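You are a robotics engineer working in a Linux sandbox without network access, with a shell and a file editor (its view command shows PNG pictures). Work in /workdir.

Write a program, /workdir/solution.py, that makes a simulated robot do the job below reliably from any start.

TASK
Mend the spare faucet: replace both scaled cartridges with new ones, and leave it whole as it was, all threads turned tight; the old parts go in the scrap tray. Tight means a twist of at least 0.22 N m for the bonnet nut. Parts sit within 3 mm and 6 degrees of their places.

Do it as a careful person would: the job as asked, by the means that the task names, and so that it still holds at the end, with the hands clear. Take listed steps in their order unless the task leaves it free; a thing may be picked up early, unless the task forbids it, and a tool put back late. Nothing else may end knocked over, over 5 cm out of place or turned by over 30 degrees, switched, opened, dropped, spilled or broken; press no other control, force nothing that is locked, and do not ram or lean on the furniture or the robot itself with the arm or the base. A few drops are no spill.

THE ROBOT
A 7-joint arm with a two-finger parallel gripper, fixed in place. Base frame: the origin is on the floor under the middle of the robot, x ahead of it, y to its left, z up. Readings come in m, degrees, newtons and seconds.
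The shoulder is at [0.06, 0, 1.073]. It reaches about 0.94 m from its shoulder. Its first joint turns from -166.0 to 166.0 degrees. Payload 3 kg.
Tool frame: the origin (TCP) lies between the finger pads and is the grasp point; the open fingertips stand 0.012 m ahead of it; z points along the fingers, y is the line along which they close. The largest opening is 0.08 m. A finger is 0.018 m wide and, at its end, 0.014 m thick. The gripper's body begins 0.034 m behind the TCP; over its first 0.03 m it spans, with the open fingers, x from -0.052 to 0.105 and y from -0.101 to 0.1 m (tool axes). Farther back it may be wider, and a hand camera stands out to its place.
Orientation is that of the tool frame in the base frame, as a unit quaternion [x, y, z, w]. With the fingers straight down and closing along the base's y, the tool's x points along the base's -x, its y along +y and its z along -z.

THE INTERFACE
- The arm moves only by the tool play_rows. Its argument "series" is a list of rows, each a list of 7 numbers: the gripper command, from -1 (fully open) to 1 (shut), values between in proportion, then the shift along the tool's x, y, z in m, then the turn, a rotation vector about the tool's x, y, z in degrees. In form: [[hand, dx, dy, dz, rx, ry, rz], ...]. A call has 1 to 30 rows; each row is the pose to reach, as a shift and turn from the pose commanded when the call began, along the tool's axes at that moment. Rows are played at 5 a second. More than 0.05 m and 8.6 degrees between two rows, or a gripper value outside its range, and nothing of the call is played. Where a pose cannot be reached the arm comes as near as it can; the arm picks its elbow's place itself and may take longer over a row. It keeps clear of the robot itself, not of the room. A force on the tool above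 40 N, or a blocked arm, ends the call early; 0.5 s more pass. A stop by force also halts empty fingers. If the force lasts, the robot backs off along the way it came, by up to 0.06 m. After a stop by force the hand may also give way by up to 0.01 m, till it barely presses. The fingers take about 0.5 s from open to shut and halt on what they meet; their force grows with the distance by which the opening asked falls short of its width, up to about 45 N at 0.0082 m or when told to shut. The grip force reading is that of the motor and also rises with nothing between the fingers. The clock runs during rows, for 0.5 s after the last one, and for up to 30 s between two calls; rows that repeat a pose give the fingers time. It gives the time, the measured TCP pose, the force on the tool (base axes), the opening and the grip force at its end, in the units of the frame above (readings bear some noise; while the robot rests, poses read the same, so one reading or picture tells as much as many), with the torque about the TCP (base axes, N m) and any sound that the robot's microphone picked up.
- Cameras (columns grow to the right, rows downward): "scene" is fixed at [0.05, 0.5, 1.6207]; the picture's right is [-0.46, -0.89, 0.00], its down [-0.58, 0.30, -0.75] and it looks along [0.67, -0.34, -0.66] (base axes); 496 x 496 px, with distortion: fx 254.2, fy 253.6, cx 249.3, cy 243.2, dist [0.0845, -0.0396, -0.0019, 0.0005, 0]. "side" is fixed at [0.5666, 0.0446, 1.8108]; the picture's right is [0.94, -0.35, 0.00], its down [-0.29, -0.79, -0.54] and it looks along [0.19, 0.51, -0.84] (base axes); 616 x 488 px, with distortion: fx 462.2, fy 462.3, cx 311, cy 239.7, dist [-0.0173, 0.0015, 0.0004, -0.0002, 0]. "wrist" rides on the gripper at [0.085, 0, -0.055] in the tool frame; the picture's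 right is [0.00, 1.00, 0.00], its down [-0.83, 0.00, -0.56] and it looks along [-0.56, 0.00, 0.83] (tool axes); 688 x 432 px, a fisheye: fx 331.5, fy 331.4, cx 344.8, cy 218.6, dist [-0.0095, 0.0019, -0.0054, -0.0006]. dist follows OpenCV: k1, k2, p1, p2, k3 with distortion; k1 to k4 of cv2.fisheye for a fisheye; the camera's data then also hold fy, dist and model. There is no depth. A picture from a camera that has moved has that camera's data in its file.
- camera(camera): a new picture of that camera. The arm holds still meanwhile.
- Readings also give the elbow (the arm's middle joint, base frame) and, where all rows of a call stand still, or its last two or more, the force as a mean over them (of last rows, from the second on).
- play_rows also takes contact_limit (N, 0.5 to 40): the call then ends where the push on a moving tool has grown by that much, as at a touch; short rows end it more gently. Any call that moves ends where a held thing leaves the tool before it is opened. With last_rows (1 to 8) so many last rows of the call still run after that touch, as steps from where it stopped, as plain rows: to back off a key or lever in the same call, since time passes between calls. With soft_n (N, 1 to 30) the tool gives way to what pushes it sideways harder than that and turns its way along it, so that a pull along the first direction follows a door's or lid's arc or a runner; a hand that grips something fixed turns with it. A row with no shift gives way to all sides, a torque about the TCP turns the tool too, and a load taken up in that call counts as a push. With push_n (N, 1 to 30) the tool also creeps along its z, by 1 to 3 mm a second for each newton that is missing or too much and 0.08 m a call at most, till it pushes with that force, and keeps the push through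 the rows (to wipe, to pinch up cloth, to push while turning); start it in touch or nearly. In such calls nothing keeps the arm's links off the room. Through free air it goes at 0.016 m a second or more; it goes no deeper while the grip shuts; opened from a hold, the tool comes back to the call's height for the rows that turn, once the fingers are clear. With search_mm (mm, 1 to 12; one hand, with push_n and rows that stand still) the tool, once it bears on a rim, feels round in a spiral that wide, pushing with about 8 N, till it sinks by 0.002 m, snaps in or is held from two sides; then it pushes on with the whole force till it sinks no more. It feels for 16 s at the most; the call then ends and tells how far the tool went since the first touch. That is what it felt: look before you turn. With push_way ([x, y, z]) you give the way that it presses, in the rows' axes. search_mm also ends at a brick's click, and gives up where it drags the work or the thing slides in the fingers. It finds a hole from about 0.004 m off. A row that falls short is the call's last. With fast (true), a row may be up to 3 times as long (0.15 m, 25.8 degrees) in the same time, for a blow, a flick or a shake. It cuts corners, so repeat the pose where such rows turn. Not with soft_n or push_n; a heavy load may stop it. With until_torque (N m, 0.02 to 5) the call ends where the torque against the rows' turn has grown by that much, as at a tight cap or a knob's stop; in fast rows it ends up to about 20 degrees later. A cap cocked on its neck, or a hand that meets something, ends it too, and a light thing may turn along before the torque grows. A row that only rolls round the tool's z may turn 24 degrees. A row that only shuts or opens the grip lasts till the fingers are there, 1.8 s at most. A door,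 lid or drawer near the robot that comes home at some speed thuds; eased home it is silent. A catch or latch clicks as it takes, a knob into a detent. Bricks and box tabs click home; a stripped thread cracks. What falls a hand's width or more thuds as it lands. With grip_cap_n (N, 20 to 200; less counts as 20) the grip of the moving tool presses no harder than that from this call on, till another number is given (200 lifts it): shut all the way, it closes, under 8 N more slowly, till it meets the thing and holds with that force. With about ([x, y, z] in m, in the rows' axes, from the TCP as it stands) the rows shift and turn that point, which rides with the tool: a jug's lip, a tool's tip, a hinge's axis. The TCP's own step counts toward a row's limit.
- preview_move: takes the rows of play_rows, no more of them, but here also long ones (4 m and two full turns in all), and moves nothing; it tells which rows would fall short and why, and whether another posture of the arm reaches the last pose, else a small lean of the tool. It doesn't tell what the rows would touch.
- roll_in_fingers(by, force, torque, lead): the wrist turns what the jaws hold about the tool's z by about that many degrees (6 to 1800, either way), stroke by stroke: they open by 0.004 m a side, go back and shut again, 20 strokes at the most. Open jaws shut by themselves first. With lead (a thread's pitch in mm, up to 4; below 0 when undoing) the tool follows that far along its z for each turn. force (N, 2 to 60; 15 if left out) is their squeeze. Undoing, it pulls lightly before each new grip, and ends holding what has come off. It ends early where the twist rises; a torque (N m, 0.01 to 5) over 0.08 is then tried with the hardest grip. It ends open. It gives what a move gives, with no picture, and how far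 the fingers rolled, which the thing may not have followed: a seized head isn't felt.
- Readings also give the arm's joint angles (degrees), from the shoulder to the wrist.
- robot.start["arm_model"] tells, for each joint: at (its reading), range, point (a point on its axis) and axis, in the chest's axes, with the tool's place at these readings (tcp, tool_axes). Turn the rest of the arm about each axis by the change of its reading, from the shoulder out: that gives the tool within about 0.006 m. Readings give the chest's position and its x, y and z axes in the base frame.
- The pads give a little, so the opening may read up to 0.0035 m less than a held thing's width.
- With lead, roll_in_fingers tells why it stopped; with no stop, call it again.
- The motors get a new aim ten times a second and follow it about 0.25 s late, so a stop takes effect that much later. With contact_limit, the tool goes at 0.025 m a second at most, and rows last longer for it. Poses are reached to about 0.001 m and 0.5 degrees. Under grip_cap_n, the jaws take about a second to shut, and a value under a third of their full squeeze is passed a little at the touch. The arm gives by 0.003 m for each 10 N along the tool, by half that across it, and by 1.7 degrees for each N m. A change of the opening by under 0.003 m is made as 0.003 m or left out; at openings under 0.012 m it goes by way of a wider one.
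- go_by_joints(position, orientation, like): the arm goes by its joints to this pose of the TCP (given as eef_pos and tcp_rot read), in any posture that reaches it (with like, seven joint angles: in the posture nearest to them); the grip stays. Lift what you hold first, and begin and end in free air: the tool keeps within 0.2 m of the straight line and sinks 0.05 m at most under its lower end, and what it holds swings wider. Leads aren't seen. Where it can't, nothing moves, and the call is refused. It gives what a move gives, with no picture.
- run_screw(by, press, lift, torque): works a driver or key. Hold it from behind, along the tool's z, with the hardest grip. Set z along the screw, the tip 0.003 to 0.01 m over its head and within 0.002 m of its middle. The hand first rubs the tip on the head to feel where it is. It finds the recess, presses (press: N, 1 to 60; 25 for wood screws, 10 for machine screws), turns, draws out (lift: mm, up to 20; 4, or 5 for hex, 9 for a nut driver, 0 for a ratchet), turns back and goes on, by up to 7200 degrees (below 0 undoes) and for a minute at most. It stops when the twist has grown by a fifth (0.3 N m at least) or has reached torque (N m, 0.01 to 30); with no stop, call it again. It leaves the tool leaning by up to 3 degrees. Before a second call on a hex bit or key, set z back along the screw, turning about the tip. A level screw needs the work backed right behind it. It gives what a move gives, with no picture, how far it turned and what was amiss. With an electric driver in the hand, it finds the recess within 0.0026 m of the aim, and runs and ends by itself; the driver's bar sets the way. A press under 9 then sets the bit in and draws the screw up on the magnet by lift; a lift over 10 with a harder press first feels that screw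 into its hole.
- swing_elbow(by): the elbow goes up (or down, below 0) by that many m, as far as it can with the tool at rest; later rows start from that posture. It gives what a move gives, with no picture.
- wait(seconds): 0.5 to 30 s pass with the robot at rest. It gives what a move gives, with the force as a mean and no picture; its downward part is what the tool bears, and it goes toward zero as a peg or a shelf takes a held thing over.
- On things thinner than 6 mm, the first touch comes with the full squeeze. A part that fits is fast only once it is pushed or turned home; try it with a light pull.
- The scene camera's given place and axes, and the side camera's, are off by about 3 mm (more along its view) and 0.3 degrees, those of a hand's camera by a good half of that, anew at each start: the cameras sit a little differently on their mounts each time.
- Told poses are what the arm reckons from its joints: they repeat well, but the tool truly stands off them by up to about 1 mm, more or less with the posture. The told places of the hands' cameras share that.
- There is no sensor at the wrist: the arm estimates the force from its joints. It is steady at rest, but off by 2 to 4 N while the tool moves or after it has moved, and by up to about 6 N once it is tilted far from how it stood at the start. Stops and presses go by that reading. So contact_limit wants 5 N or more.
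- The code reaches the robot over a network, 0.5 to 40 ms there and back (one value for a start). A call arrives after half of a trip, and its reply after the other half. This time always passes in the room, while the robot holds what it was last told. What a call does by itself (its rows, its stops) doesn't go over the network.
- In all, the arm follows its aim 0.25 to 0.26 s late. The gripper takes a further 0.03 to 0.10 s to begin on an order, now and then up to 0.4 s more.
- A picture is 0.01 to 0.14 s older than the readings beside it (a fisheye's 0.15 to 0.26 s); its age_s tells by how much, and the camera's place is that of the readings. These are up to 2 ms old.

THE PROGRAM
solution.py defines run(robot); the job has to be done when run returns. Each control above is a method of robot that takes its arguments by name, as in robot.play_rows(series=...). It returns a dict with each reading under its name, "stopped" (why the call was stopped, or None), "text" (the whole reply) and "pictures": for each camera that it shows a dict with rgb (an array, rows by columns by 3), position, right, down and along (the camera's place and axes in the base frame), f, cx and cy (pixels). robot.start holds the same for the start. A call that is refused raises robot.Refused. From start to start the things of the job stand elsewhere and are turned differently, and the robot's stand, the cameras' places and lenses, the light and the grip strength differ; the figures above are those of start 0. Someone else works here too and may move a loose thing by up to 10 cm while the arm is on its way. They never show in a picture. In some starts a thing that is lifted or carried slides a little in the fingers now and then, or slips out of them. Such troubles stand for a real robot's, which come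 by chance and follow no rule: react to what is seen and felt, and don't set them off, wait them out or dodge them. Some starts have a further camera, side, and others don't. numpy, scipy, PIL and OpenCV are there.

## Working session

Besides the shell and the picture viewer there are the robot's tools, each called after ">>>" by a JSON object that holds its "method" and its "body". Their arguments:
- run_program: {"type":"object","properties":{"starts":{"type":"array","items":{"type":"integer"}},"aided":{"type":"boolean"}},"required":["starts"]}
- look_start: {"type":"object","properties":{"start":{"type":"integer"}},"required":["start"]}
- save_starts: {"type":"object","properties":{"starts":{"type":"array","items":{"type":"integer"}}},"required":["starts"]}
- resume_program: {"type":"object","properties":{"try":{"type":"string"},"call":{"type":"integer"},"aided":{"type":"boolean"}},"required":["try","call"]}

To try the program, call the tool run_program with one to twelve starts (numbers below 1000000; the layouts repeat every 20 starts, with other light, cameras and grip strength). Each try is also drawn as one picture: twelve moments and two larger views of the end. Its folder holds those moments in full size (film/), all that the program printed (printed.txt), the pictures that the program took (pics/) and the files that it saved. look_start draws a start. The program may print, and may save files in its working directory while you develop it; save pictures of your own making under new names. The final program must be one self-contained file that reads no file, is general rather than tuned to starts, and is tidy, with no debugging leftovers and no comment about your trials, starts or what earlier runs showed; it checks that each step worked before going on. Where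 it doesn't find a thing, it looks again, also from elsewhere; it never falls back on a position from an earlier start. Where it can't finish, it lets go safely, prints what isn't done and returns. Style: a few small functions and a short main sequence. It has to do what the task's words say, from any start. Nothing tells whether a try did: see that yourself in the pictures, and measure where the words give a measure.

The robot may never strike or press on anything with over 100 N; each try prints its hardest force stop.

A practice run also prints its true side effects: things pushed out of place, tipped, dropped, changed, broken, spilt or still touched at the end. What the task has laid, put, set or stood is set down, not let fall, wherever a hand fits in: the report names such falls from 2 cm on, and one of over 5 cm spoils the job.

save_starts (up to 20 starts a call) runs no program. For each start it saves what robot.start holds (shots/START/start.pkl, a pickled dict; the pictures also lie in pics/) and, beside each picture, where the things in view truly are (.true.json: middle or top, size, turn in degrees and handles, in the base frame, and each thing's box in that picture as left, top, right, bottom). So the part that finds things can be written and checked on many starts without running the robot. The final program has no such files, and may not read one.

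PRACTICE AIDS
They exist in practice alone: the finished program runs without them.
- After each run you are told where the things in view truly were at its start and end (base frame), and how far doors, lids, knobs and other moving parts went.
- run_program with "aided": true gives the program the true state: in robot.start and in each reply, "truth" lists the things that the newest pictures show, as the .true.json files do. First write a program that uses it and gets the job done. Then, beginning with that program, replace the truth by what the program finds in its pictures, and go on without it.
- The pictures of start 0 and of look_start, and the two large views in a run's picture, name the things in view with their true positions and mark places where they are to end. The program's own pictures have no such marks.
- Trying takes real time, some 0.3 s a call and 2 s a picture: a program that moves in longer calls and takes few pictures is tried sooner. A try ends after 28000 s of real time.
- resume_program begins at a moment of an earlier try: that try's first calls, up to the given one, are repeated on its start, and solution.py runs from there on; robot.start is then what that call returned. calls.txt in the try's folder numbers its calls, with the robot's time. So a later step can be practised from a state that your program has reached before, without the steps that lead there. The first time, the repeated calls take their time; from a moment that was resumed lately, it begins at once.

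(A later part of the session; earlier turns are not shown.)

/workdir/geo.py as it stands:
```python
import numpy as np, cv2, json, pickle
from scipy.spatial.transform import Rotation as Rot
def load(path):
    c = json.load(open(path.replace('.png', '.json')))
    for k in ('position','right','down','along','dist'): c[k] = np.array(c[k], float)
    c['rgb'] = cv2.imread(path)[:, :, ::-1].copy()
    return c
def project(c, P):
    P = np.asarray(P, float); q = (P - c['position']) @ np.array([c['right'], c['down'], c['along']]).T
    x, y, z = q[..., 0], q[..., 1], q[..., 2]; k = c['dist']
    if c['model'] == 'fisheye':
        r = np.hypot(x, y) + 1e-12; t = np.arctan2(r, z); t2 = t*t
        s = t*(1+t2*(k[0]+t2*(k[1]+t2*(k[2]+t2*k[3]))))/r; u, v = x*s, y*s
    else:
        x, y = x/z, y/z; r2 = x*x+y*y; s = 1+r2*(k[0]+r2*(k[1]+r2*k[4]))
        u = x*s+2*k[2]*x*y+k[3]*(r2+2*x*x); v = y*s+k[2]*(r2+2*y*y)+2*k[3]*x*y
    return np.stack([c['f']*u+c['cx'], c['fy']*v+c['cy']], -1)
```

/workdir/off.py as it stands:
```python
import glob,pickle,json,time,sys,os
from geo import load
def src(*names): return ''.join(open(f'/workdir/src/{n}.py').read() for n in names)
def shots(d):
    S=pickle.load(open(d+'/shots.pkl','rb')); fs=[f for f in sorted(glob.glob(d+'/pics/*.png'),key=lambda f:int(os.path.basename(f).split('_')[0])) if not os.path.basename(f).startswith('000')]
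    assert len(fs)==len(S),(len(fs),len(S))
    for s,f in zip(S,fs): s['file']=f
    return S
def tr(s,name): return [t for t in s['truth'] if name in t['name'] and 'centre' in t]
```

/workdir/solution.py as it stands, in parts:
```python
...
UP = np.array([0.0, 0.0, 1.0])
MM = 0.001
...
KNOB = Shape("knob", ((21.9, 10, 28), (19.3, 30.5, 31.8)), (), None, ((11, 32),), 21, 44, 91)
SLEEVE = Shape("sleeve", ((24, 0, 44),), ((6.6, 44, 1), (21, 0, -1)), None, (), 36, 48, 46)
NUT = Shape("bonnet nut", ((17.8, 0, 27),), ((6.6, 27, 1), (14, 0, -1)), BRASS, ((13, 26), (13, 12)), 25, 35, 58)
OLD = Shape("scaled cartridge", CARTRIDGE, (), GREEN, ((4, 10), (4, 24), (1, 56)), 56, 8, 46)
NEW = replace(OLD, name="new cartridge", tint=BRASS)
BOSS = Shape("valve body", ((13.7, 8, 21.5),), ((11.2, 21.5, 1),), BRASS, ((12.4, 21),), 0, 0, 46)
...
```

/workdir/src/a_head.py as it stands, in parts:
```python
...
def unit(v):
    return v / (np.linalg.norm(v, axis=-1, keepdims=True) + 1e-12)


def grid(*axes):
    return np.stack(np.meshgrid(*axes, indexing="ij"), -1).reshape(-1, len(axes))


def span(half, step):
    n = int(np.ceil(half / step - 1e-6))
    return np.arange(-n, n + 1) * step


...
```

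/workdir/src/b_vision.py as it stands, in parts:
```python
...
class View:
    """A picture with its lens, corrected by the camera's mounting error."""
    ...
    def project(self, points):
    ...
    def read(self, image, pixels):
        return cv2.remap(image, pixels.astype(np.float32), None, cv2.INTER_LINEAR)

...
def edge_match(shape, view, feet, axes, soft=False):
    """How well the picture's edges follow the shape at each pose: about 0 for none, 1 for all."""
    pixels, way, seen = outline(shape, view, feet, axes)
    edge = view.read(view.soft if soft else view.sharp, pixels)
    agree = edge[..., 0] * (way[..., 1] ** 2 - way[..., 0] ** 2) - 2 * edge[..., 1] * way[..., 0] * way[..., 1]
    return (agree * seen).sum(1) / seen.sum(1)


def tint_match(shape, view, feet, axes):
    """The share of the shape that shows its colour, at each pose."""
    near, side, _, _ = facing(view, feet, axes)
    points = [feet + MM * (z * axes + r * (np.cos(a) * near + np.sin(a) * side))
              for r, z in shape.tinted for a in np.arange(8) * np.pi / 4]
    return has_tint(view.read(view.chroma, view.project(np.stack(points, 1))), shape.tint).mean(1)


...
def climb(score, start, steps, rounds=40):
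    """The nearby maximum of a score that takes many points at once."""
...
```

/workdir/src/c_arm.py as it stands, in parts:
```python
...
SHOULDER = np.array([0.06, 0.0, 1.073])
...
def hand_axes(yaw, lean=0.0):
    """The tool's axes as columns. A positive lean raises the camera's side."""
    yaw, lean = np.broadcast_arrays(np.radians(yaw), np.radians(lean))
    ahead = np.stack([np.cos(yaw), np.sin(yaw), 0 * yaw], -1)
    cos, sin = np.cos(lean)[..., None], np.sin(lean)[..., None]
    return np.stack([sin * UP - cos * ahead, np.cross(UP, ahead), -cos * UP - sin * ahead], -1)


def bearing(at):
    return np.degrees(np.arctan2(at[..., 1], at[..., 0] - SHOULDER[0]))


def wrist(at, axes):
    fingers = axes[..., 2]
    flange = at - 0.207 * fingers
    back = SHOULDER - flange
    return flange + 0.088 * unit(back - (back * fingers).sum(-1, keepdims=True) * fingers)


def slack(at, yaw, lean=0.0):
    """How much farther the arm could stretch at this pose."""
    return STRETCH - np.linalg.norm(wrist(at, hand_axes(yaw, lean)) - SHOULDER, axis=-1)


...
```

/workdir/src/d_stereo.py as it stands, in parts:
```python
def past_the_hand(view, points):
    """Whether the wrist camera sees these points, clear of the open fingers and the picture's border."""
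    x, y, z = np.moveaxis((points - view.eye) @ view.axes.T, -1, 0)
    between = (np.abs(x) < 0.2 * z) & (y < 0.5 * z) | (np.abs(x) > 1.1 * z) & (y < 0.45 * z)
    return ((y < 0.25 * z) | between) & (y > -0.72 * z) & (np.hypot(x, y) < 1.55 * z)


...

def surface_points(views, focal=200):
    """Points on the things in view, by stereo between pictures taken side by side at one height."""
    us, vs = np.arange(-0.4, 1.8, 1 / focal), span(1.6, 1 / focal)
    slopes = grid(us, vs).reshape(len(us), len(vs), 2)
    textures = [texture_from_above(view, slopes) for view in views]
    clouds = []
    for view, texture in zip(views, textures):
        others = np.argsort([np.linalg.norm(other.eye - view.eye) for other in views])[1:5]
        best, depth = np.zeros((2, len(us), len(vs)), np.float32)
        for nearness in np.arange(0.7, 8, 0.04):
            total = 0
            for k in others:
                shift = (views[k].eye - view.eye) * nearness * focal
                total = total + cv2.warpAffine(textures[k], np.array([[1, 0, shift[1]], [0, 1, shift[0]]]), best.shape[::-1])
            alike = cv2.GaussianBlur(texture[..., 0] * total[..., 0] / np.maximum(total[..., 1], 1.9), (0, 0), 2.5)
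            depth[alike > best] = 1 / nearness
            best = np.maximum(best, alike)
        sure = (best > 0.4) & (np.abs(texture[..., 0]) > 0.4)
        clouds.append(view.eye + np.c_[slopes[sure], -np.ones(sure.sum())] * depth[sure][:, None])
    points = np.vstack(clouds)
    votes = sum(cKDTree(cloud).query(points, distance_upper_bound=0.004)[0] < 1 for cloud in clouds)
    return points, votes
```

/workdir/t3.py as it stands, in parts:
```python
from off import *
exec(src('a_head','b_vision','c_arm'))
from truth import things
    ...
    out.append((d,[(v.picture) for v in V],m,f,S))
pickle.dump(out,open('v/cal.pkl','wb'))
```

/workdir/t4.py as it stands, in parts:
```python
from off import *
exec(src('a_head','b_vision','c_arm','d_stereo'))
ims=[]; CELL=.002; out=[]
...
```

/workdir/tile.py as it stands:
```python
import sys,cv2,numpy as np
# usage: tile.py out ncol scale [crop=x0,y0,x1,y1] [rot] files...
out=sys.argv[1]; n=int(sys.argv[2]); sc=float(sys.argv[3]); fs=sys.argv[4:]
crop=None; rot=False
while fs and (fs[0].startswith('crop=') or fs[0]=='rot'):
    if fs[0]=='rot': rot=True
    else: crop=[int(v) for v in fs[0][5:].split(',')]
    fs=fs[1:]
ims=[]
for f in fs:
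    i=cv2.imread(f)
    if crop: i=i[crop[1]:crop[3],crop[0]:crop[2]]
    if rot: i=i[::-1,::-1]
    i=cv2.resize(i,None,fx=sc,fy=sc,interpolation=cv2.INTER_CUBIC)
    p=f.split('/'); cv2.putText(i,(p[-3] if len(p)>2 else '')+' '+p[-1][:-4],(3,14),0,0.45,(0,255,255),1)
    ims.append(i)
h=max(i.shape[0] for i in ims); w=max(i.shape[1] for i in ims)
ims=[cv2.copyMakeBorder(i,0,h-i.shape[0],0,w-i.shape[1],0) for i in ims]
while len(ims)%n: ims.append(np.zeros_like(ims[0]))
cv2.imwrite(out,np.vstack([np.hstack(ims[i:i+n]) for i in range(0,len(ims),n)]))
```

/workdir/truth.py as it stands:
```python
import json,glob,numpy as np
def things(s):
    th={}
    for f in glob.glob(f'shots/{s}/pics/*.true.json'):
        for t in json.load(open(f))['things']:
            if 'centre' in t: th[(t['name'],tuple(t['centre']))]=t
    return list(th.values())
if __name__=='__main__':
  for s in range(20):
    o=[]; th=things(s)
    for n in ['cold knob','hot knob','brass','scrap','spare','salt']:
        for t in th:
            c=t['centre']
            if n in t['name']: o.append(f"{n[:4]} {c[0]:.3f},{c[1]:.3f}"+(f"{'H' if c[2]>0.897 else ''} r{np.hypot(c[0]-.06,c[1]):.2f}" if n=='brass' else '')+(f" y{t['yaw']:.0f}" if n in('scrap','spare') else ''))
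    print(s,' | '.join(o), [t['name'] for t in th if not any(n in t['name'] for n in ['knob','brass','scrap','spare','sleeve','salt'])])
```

View /workdir/v/a.png

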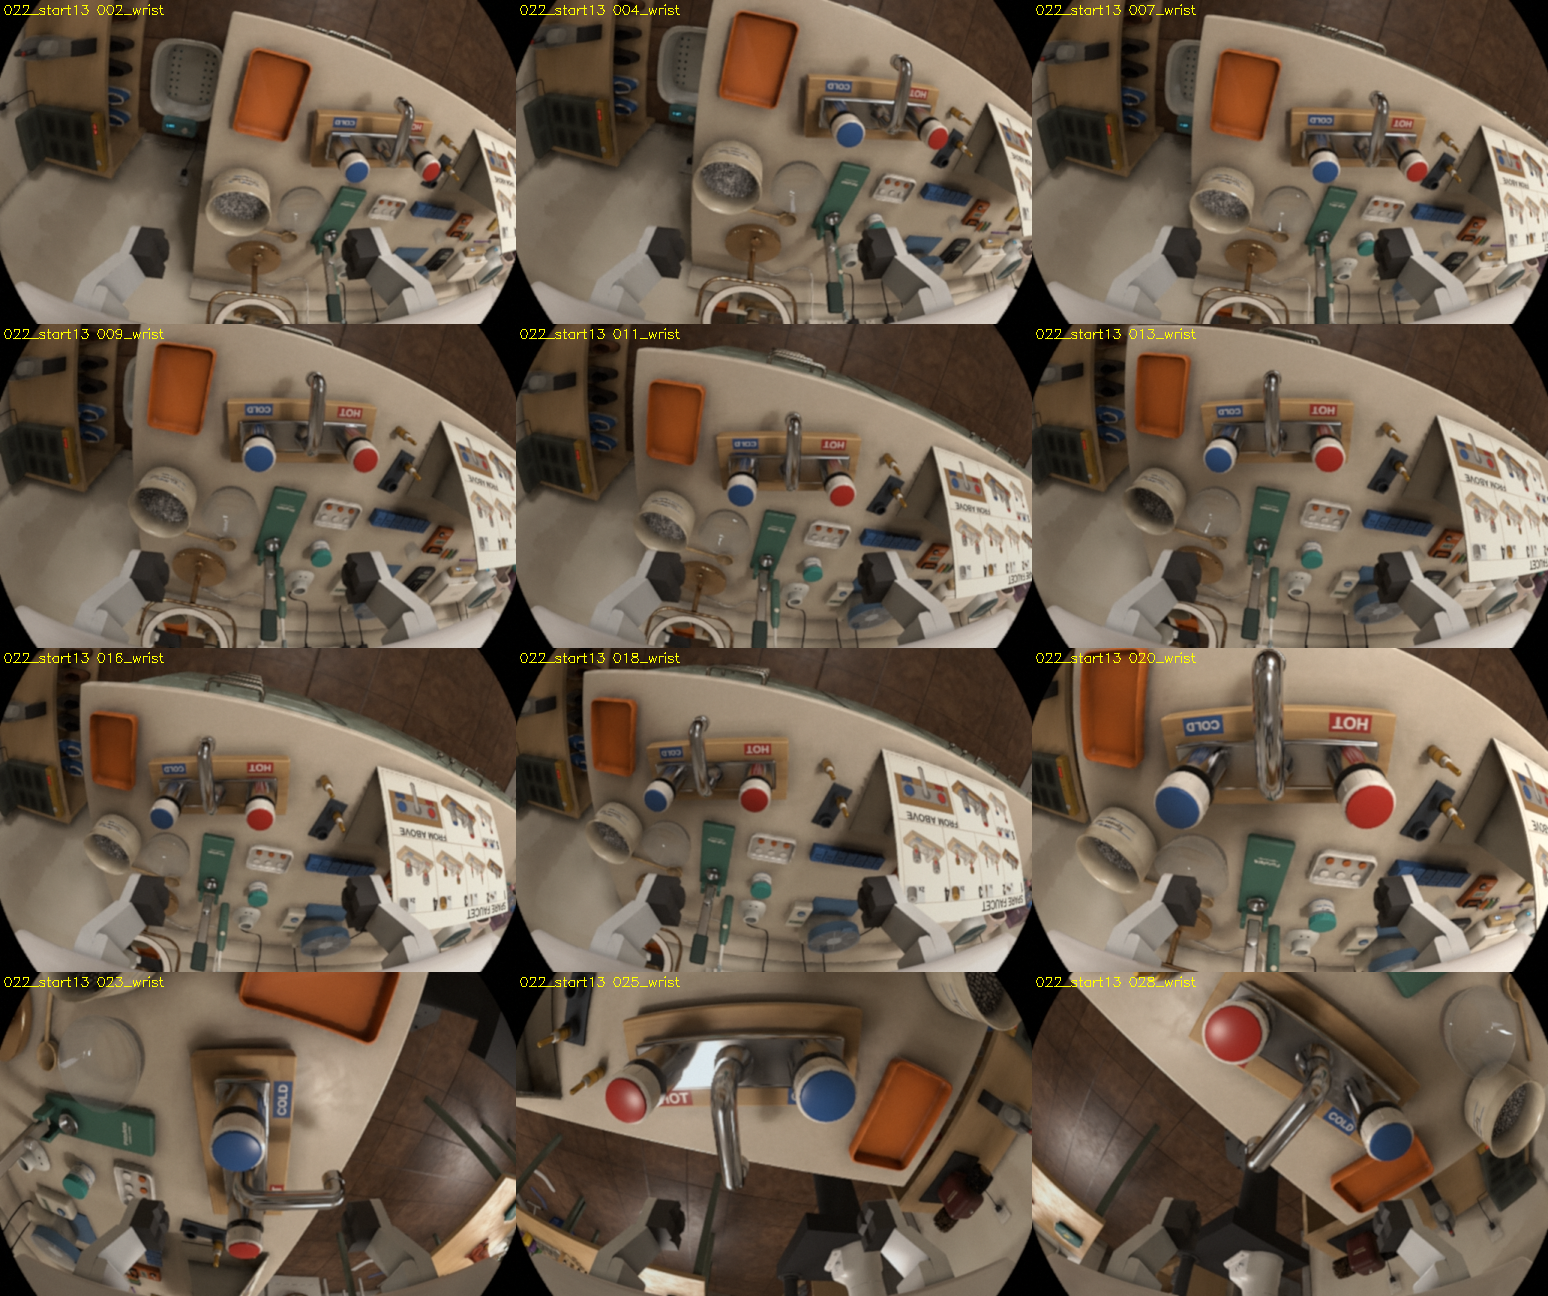

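```bash
cd /workdir && python3 - <<'E'
import re
s=open('src/d_stereo.py').read()
s=s.replace("def surface_points(views, focal=200):","def surface_points(views, focal=160):").replace("np.arange(0.7, 8, 0.04)","np.arange(2.0, 9, 0.05)")
s=s.replace("""    return points, votes
""","""    points = points[votes >= 3]
    return points[cKDTree(points).query(points, [25], distance_upper_bound=0.008)[0][:, 0] < 1]
""")
open('src/d_stereo.py','w').write(s)
E
cat > src/e_chart.py <<'E'


# ------------------------------------------------- the counter, seen from above

CELL = 0.0025
XS, YS = np.arange(0, 1.15, CELL), np.arange(-1.1, 1.1, CELL)
PLACES = grid(XS, YS).reshape(len(XS), len(YS), 2).astype(np.float32)


def cells(points):
    return (np.clip(np.rint(points[..., 0] / CELL), 0, len(XS) - 1).astype(int),
            np.clip(np.rint((points[..., 1] - YS[0]) / CELL), 0, len(YS) - 1).astype(int))


def disc(radius):
    steps = span(radius, CELL)
    return (np.hypot(steps, steps[:, None]) <= radius + CELL / 2).astype(np.uint8)


def depth_inside(mask):
    return cv2.distanceTransform(mask.astype(np.uint8), cv2.DIST_L2, 5) * CELL


def relief(bars):
    """A height chart of bars with round ends, each given as its two ends, its radius and its top."""
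    chart = np.zeros(PLACES.shape[:2], np.float32)
    for start, end, radius, top in sorted(bars, key=lambda bar: bar[3]):
        start, end = [tuple(map(int, cells(p)[::-1])) for p in (start, end)]
        cv2.line(chart, start, end, float(top), int(round(2 * radius / CELL)))
    return chart


def level_view(views, height):
    """The logarithm of the colour of every cell at one height, in each view; nan where it is hidden."""
    points = np.dstack([PLACES, np.full(PLACES.shape[:2], height, np.float32)])
    return np.array([np.where(past_the_hand(view, points)[..., None],
                              np.log(view.read(view.rgb, view.project(points)) + 2), np.nan) for view in views])
E
cat > t5.py <<'E'
from off import *
import warnings; warnings.simplefilter('ignore')
exec(src('a_head','b_vision','c_arm','d_stereo','e_chart'))
ims=[]; out=[]
for d,P,m,f,S in pickle.load(open('v/cal.pkl','rb'))[:4]:
    t0=time.time(); V=[View(p,m) for p in P[:8]]; mid=f.mean(0); z0=mid[2]-0.091
    p=surface_points(V); t1=time.time()
    H=np.zeros(PLACES.shape[:2],np.float32); np.maximum.at(H,cells(p),p[:,2]-z0); H[H<0.005]=0
    L=level_view(V,z0); M=np.nanmedian(L,0); print(d,len(p),t1-t0,time.time()-t1)
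    out.append((H,L))
    c=cv2.applyColorMap(np.clip(H/0.2*255,0,255).astype(np.uint8),cv2.COLORMAP_TURBO); c[H==0]=0
    i,j=cells(mid); sl=np.s_[max(0,i-90):i+130,j-160:j+160]
    g=np.nan_to_num(np.exp(M)-2)[...,::-1].clip(0,255).astype(np.uint8)
    G=L.mean(-1); G=G-np.nanmedian((G-np.nanmedian(G,0))[:,sl[0],sl[1]],axis=(1,2))[:,None,None]
    var=np.nan_to_num(np.nanstd(G,0),nan=1); v=np.repeat(np.clip(var*2000,0,255).astype(np.uint8)[...,None],3,2)
    ims.append(np.hstack([cv2.resize(a[sl][::-1,::-1],None,fx=1.7,fy=1.7,interpolation=cv2.INTER_NEAREST) for a in (g,c,v)]))
cv2.imwrite('v/a.png',np.vstack(ims)); pickle.dump(out,open('v/chart.pkl','wb'))
E
python3 t5.py
```

```text
runs/022_start11 141608 15.187329292297363 2.500526189804077
runs/022_start13 178096 16.38683319091797 3.220691680908203
runs/022_start7 165169 17.829895734786987 2.532378673553467
runs/022_start8 147390 16.81399965286255 2.710347890853882
```

View /workdir/v/a.png

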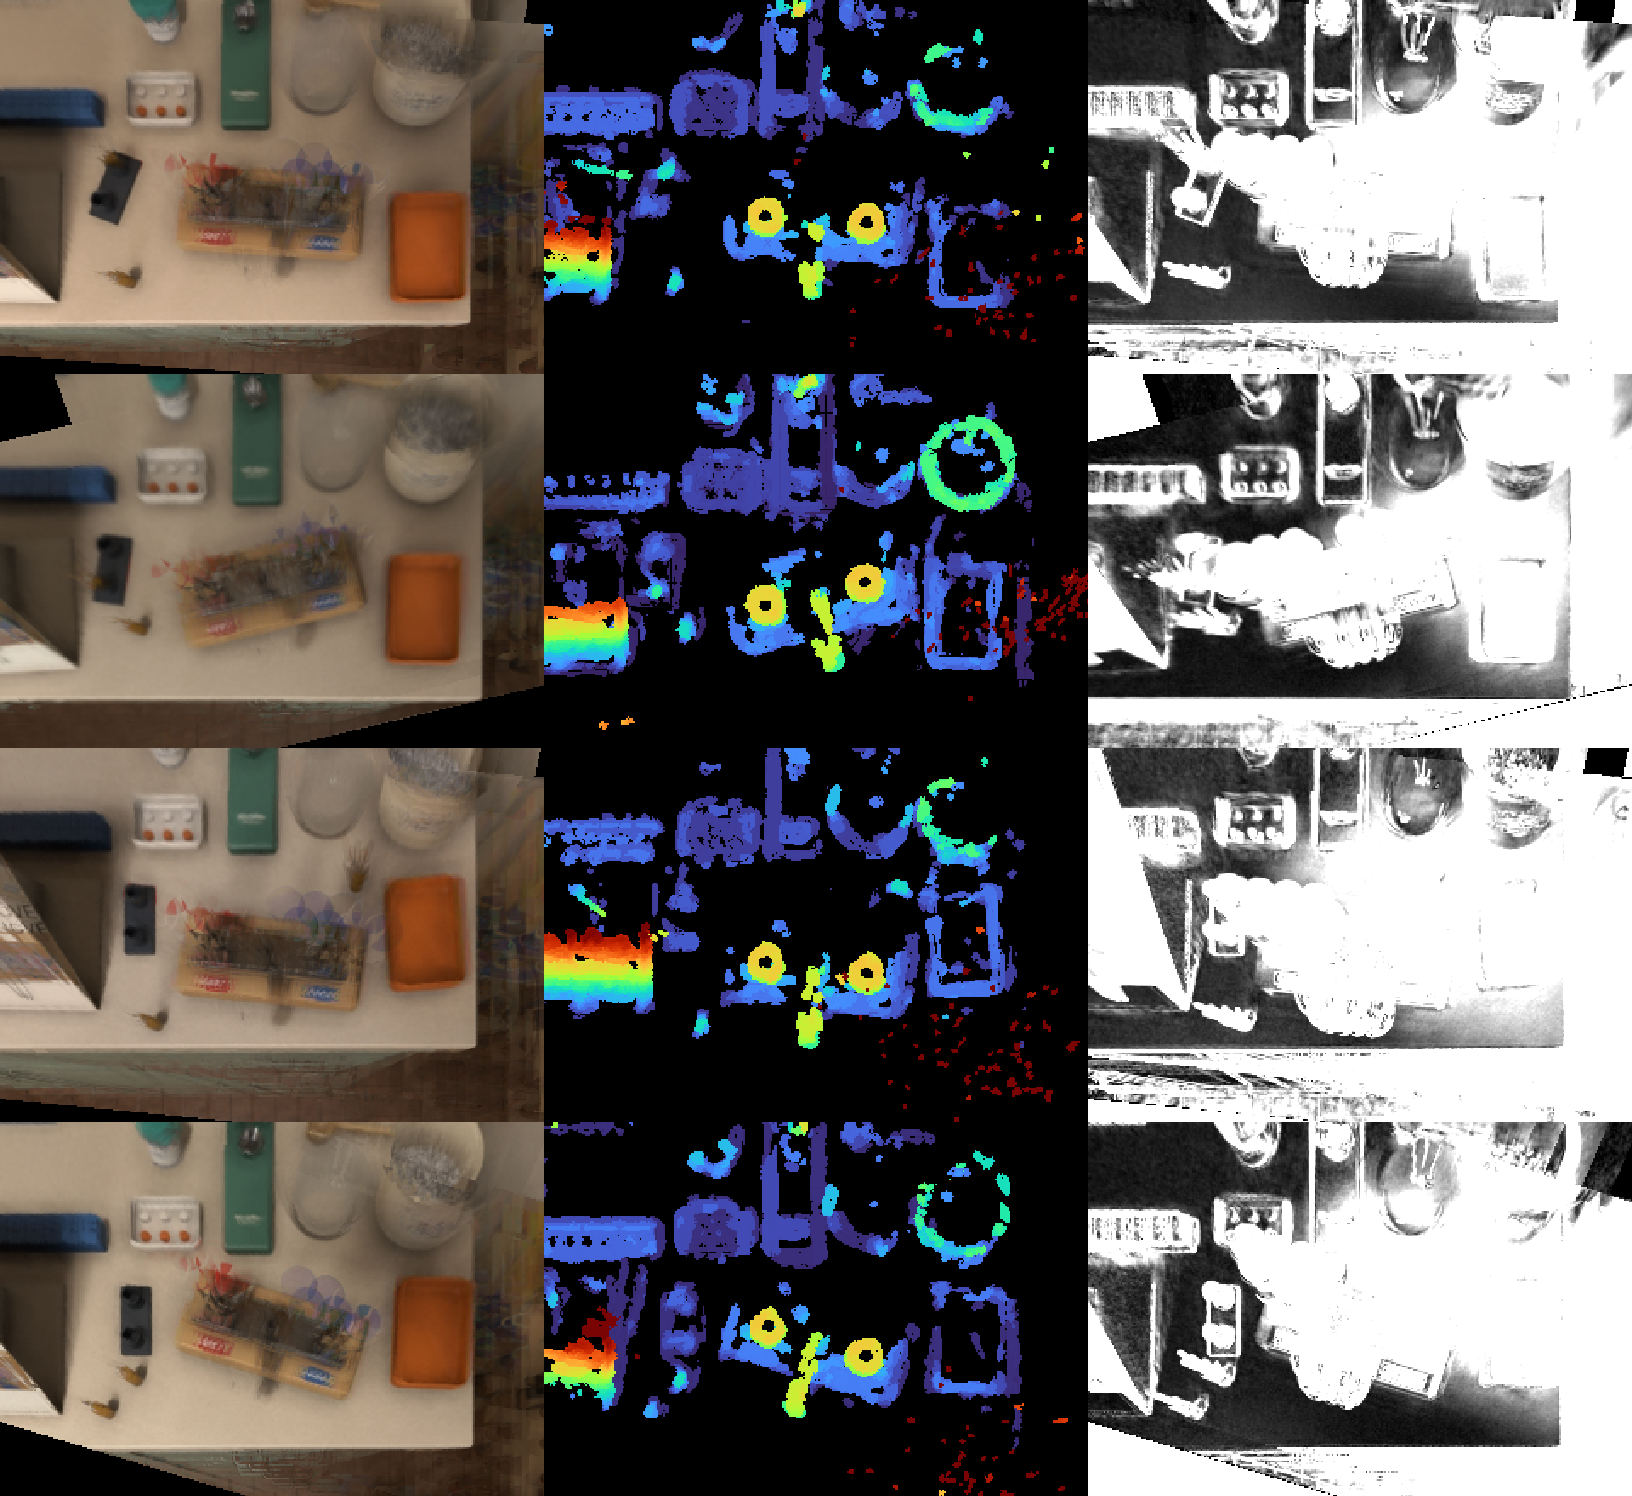

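```bash
cd /workdir && python3 tile.py v/a.png 3 0.9 runs/022_start11/pics/000_side.png runs/022_start8/pics/000_scene.png $(ls runs/022_start8/pics/*wrist.png | sed -n '9p;12p') $(ls runs/022_start11/pics/*wrist.png | sed -n '9p;12p')
```

```text
(no output)
```

View /workdir/v/a.png

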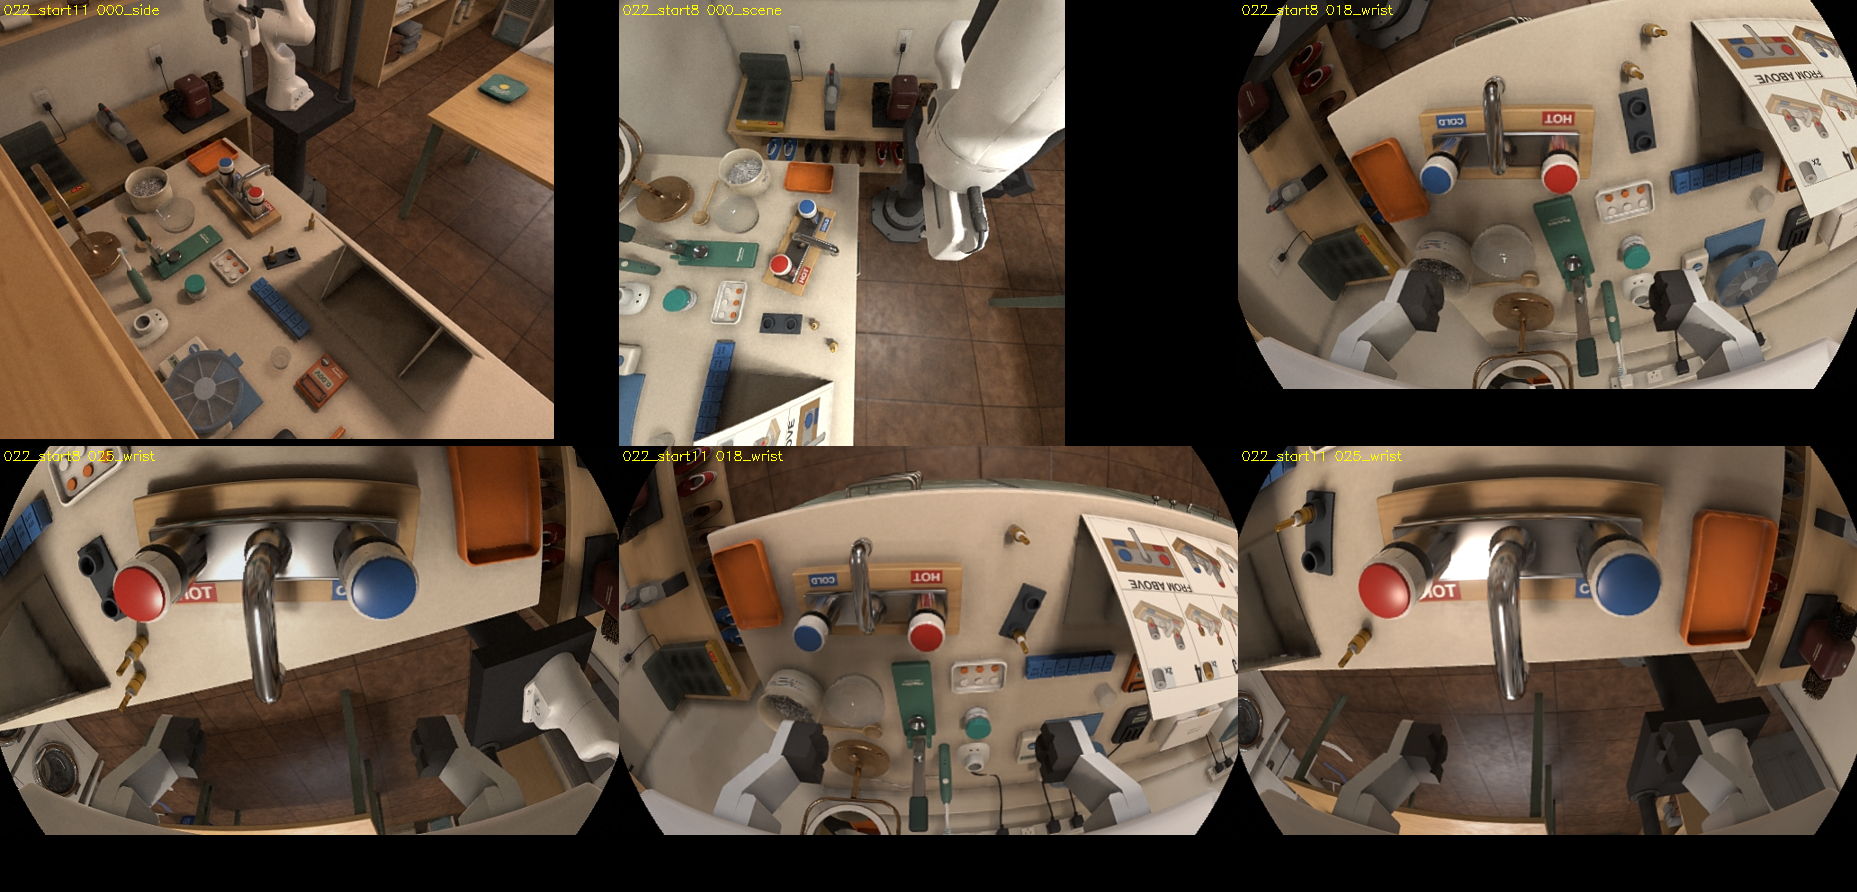

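```bash
cd /workdir && python3 - <<'E'
s=open('src/d_stereo.py').read()
s=s.replace("np.arange(2.0, 9, 0.05)","np.arange(0.7, 9, 0.05)")
s=s.replace("""    points = points[votes >= 3]
    return points[cKDTree(points).query(points, [25], distance_upper_bound=0.008)[0][:, 0] < 1]
""","""    return points[votes >= 3]
""")
open('src/d_stereo.py','w').write(s)
s=open('src/e_chart.py').read()
s=s[:s.index("def level_view")]+'''def level_view(view, height):
    """The picture laid on the chart at one height, as grey and chroma; nan where it shows nothing."""
    points = np.dstack([PLACES, np.full(PLACES.shape[:2], height, np.float32)])
    layers = view.read(np.dstack([np.log(view.rgb.mean(2) + 2), view.chroma]), view.project(points))
    return np.where(past_the_hand(view, points)[..., None], layers, np.nan)


def clutter_chart(views, floor):
    """The heights of what stands on the counter. Tall things are taken to go on up and back."""
    points = surface_points(views)
    chart = np.zeros(PLACES.shape[:2], np.float32)
    np.maximum.at(chart, cells(points), points[:, 2] - floor)
    chart = cv2.medianBlur(chart, 5)
    _, labels, stats, _ = cv2.connectedComponentsWithStats((chart > 0.14).astype(np.uint8))
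    large = (stats[:, cv2.CC_STAT_AREA] > 100)[labels]
    tall = cv2.dilate(((chart > 0.16) & large).astype(np.uint8), np.ones((48, 1)), anchor=(0, 47))
    return np.maximum(chart * (large & (chart > 0.006)), 0.3 * tall).astype(np.float32)


def bare_chart(views, floor, sample):
    """Where several pictures show the same plain surface as most of the sample cells."""
    votes = 0
    for view in views:
        layers = level_view(view, floor)
        known = sample & np.isfinite(layers[..., 0])
        if known.sum() > 500:
            grey, red, blue = np.moveaxis(layers - np.median(layers[known], 0), -1, 0)
            slope = np.hypot(*np.gradient(cv2.GaussianBlur(grey, (3, 3), 0)))
            votes = votes + ((np.hypot(red, blue) < 0.11) & (np.abs(grey + 0.1) < 0.5) & (slope < 0.035))
    return votes >= 3


def standing_in_all(shape, views, places, height):
    """The best matches of an upright shape among many places, as (score, foot), by all the views."""
    def score(feet, soft=False):
        axes = np.tile(UP, (len(feet), 1))
        return np.mean([edge_match(shape, view, feet, axes, soft) for view in views], 0)
    feet = np.c_[places, np.full(len(places), height)]
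    tint = np.mean([tint_match(shape, view, feet, np.tile(UP, (len(feet), 1))) for view in views], 0)
    feet, found = feet[tint > 0.3], []
    scores = score(feet, soft=True) * tint[tint > 0.3] if len(feet) else []
    while len(feet) and len(found) < 5:
        foot, match = climb(score, feet[scores.argmax()], [0.002, 0.002, 0.003])
        found.append((match, foot))
        apart = np.linalg.norm((feet - feet[scores.argmax()])[:, :2], axis=1) > 0.025
        feet, scores = feet[apart], scores[apart]
    return sorted(found, key=lambda item: -item[0])
'''
open('src/e_chart.py','w').write(s)
E
cat > src/f_bench.py <<'E'


# ------------------------------------------------------ room for the hand

MARGINS = (0.002, 0.006, 0.011, 0.018)


def box(x, y, z):
    """Points on the faces of a box, given in mm."""
    points = grid(*[np.linspace(low, high, int(np.ceil((high - low) / step)) + 1)
                    for (low, high), step in zip((x, y, z), (9, 9, 20))])
    return MM * points[((points == points.min(0)) | (points == points.max(0))).any(1)]


def ball(radius, count):
    """Points on the lower half of a ball."""
    down, turn = np.arange(0.5, count) / count, 2.4 * np.arange(count)
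    out = np.sqrt(1 - down ** 2)
    return radius * np.c_[out * np.cos(turn), out * np.sin(turn), -down]


HAND = np.vstack([box((-22, 22), (-102, 102), (-54, -34)), box((-32, 32), (-102, 102), (-90, -62)),
                  box((-54, -20), (-25, 25), (-100, -40)), box((68, 108), (-18, 18), (-88, -46)),
                  *[ball(0.055, 60) * [1, 1, -1] - z * UP for z in (0.14, 0.18, 0.22)]])


def hand_points(at, yaw, lean, opening):
    """Points on the fingers, the hand, the wrist and the forearm, for many poses."""
    half = opening / 2 / MM
    finger = np.vstack([box((-10, 10), (half, half + 14), (-8, 12)), box((-10, 10), (half, half + 26), (-34, -16))])
    axes = hand_axes(yaw, lean)
    hand = at[:, None] + np.vstack([HAND, finger, finger * [1, -1, 1]]) @ np.swapaxes(axes, 1, 2)
    joint = wrist(at, axes)[:, None]
    arm = [joint + back * unit(SHOULDER - joint) + ball(0.065, 50) for back in (0, 0.06, 0.12, 0.18)]
    return np.concatenate([hand, *arm], 1)


def reachable(at, yaw, lean):
    return (slack(at, yaw, lean) > 0.004) & (np.abs(yaw - bearing(at) - 47) < 138)


@dataclass(eq=False)
class Part:
    shape: Shape
    foot: np.ndarray
    yaw: float = None       # of the hand that last held it there

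    @property
    def bar(self):
        return self.foot, self.foot, self.shape.radius, self.foot[2] + self.shape.length


class Bench:
    """What stands on the counter, and where."""

    def __init__(self, feet):
        self.floor = feet[0, 2] - KNOB.seat * MM
        self.parts = [Part(shape, np.r_[foot[:2], self.floor + shape.seat * MM])
                      for foot, knob in zip(feet, KNOBS) for shape in (BOSS, OLD, NUT, SLEEVE, knob)]
        self.valves = [part for part in self.parts if part.shape is BOSS]

    def chart(self, high_views, views):
        """Chart everything else, and find the new cartridges."""
        faucet = relief(self.bars(self.parts)) > 0
        away = depth_inside(~faucet)
        self.bare = bare_chart(views, self.floor, (away > 0.005) & (away < 0.05))
        places = PLACES[::2, ::2][((away > 0.005) & (away < 0.3))[::2, ::2]]
        found = standing_in_all(NEW, high_views, places, self.floor + 0.003)
        say('cartridges', *[np.r_[m, f] for m, f in found])
        self.parts += [Part(NEW, foot) for match, foot in found[:2]]
        known = depth_inside(relief(self.bars(self.parts)) == 0) < 0.012
        self.clutter = np.where(known, 0, clutter_chart(high_views, self.floor)) + self.floor

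    def stack(self, place):
        """The parts at one place, from the bottom up."""
        return [part for part in self.parts if np.linalg.norm((part.foot - place)[:2]) < 0.006]

    def bars(self, parts):
        """The faucet's board, deck and spout, and the given parts."""
        cold, hot = (valve.foot for valve in self.valves)
        along, middle = unit(hot - cold), (hot + cold) / 2
        back = np.cross(along, UP)
        board = [(middle + b * back - 0.114 * along, middle + b * back + 0.114 * along, 0.012, self.floor + 0.03)
                 for b in np.linspace(-0.05, 0.038, 6)]
        return [*board, (cold, hot, 0.03, self.floor + 0.046), (middle, middle, 0.02, self.floor + 0.075),
                (middle, middle - 0.105 * back, 0.013, self.floor + 0.118), *[part.bar for part in parts]]

    def heights(self, but=None):
        """The height of everything, leaving out the parts at one place."""
        spared = [] if but is None else self.stack(but)
        return np.maximum(self.clutter, relief(self.bars([part for part in self.parts if part not in spared])))

    def room(self, poses, opening, but=None):
        """For each (x, y, z, yaw, lean), how many of the margins the hand keeps; 0 if it is out of reach."""
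        heights = self.heights(but)
        charts = [cv2.dilate(heights, disc(margin)) + 0.003 for margin in MARGINS]
        room = np.zeros(len(poses), int)
        tried = np.flatnonzero(reachable(poses[:, :3], poses[:, 3], poses[:, 4]))
        for some in np.array_split(tried, len(tried) // 200 + 1):
            points = hand_points(poses[some, :3], poses[some, 3], poses[some, 4], opening)
            i, j = cells(points)
            room[some] = sum((points[..., 2] > chart[i, j]).all(1) for chart in charts)
        return room
E
cat > t6.py <<'E'
from off import *
from truth import things
import warnings; warnings.simplefilter('ignore')
exec(src('a_head','b_vision','c_arm','d_stereo','e_chart','f_bench'))
np.set_printoptions(suppress=True,linewidth=200,precision=4)
say=print
ims=[]; out=[]
for d,P,m,f,S in pickle.load(open('v/cal.pkl','rb'))[:4]:
    t0=time.time(); V=[View(p,m) for p in P[:12]]; b=Bench(f); b.chart(V[:8],V); mid=f.mean(0)
    print(time.time()-t0,[t['centre'] for t in things(int(d.split('start')[1])) if 'brass' in t['name']])
    H=b.heights()-b.floor
    c=cv2.applyColorMap(np.clip(H/0.2*255,0,255).astype(np.uint8),cv2.COLORMAP_TURBO); c[H<1e-4]=0
    i,j=cells(mid); sl=np.s_[max(0,i-80):i+100,j-150:j+150]
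    D=depth_inside(b.bare&(H<1e-4)); v=np.zeros_like(c); v[b.bare]=80; v[D>0.026]=(0,160,0); v[D>0.032]=(0,255,0)
    g=np.nan_to_num(np.exp(level_view(V[4],b.floor+.03)[...,:1])).clip(0,255).astype(np.uint8).repeat(3,2); g[...,2]=np.where(np.abs(H-.03)<1e-4,255,g[...,2])
    ims.append(np.hstack([cv2.resize(a[sl][::-1,::-1],None,fx=1.7,fy=1.7,interpolation=cv2.INTER_NEAREST) for a in (g,c,v)]))
    out.append((b.clutter,b.bare,[p.foot for p in b.parts[-2:]]))
cv2.imwrite('v/a.png',np.vstack(ims)); pickle.dump(out,open('v/chart.pkl','wb'))
E
python3 t6.py
```

```text
cartridges [0.4752 0.5315 0.6492 0.8587] [0.226  0.694  0.6595 0.8688] [0.0302 0.7138 0.0717 0.8647] [0.0275 0.7307 0.0745 0.8459] [0.0213 0.6858 0.094  0.8696]
21.533254861831665 [[0.53, 0.648, 0.894], [0.694, 0.66, 0.9]]
cartridges [0.3561 0.573  0.6495 0.8609] [0.1882 0.6312 0.6955 0.8696] [0.1293 0.9963 0.3205 0.8531] [0.0298 0.747  0.058  0.8673] [0.0237 0.716  0.073  0.8617]
21.708749055862427 [[0.631, 0.695, 0.9], [0.572, 0.649, 0.894]]
cartridges [0.4871 0.7037 0.179  0.8625] [0.4432 0.501  0.4695 0.8598]
25.329336166381836 [[0.502, 0.469, 0.894], [0.705, 0.179, 0.894]]
cartridges [0.49   0.469  0.6947 0.8594] [0.4615 0.4212 0.736  0.8587] [0.0595 0.8535 0.3882 0.8553] [0.0392 0.595  0.1535 0.8594] [0.0294 0.602  0.1262 0.8722]
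26.90796971321106 [[0.469, 0.694, 0.894], [0.421, 0.735, 0.894]]
```

View /workdir/v/a.png

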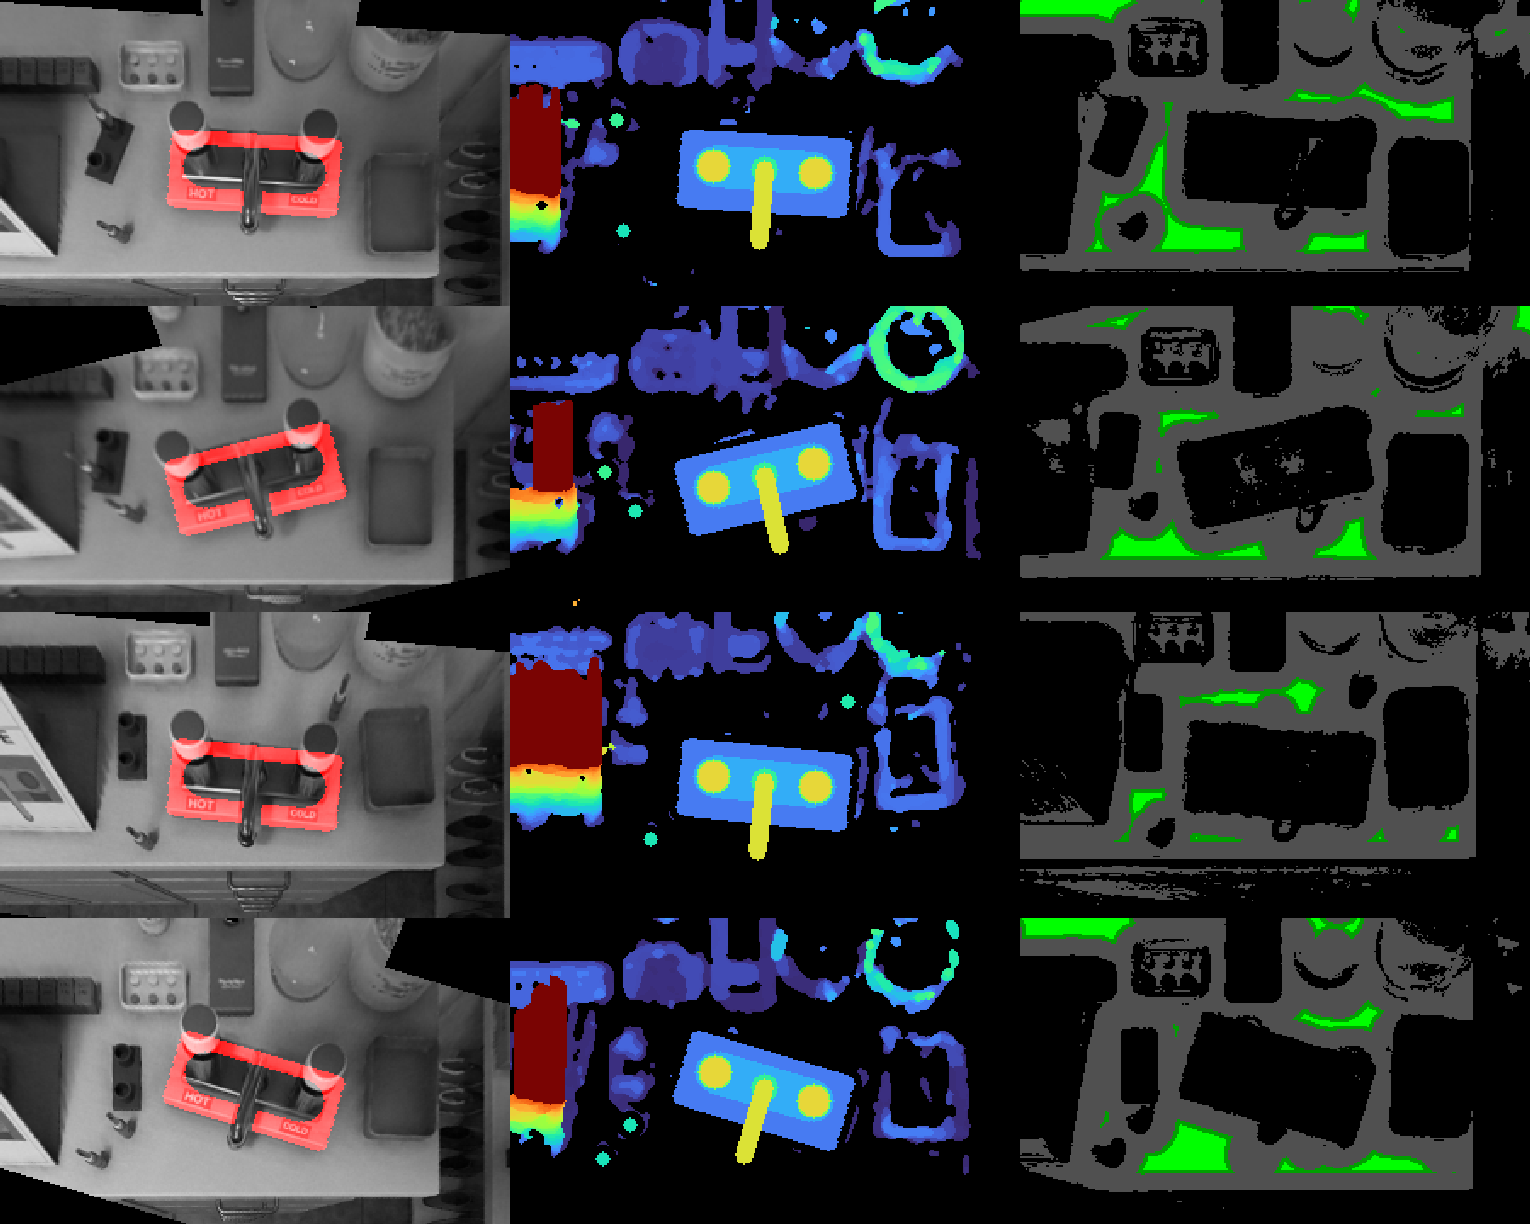

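```bash
cd /workdir && cat e6.py e8.py; grep -h -i -E "left the|slip|slid" runs/0*/printed.txt runs/0*/calls.txt | cut -c1-300 | head; ls runs/003_start18; grep -l "left the" runs/*/printed.txt
```

```text
def settle(a, p, R, n=3):
    for i in range(n):
        a.sync(); a.go(p, R)
        if np.linalg.norm(a.p - p) < 0.0004: break
    a.sync()

def run(robot):
    a = Arm(robot)
    a.dz(0.07); a.log('up')
    a.go([0.41, 0.255, 1.03], down(90)); a.log('a')
    a.go([0.58, 0.12, 1.03], down(90)); a.log('a')
    a.go([0.60, 0.12, 0.93], down(90)); a.log('a')
    a.go([0.60, 0.12, 0.885], contact_limit=6); a.log('touch')
    a.grip(0.065); a.log('open'); a.snap(show=True)
    a.dz(0.12); a.log('up'); a.snap()
    settle(a, np.array([0.503, 0.267, 1.0]), down(90)); a.log('over')
    a.go([0.503, 0.267, 0.943], hand=-0.4, contact_limit=8); a.log('at nut'); a.snap(show=True)
    a.grip(0); a.log('grip')
    for i in range(4):
        a.rows([[1,0,0,0,0,0,-4]]); a.log('turn'); tr(robot.camera(camera='wrist'), 'nut')
    a.rows([[1,0,0,0,0,0,-8]]); a.log('turn'); tr(robot.camera(camera='wrist'), 'nut')
    a.grip(0.046); a.log('open')
    a.rows([[a.hand,0,0,0,0,0,24]]); a.log('back')

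def run(robot):
    a = Arm(robot)
    a.go([0.43, 0.225, 1.02], down(0)); a.settle(np.array([0.407, 0.222, 1.0]), down(0)); a.log('a')
    a.go([0.407, 0.222, 0.90], contact_limit=8); a.log('a')
    a.go([0.407, 0.222, 0.875], contact_limit=5); a.log('touch')
    a.grip(0.048); a.log('open'); a.t('nut')
    a.dz(0.13); a.snap()
    a.go([0.503, 0.266, 1.01], down(90), hand=0.2)
    a.settle(np.array([0.503, 0.2665, 0.99]), down(90))
    a.go([0.503, 0.2665, 0.962], contact_limit=6); a.log('at stem'); a.snap()
    a.grip(0); a.log('grip'); a.snap()
    for i in range(5):
        a.dz(0.003); a.log('pull')
    a.t('scaled')
    a.dz(0.035); a.log('up'); a.t('scaled')
    a.go([0.47, 0.13, 1.0], down(90)); a.snap()
    a.go([0.47, 0.13, 0.935]); a.log('a')
    a.go([0.47, 0.13, 0.91], contact_limit=5); a.log('touch')
    a.grip(0.03); a.dz(0.11); a.t('scaled')
    a.go([0.503, 0.267, 1.04], down(90)); a.snap()
    a.go([0.503, 0.267, 0.97], down(90)); a.snap()
    a.go([0.503, 0.267, 1.04], down(90))
    a.go([0.44, 0.527, 1.04], down(90));
    a.settle(np.array([0.44, 0.527, 1.0]), down(90)); a.snap()
[53.1] a: p=[0.5737, 0.3165, 1.0254] e=[0.0, 0.0, 0.0] [0.0, 0.0, 0.0] yaw=90.0 F=[-1.1, -0.7, -0.1] M=[0.02, -0.22, -0.07] w=0.0 gf=30.9 stopped in row 3: the held thing left the tool; the commanded pose is now the measured one
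calls.txt
film
film.png
pics
printed.txt
solution.py
runs/005_start18/printed.txt
```

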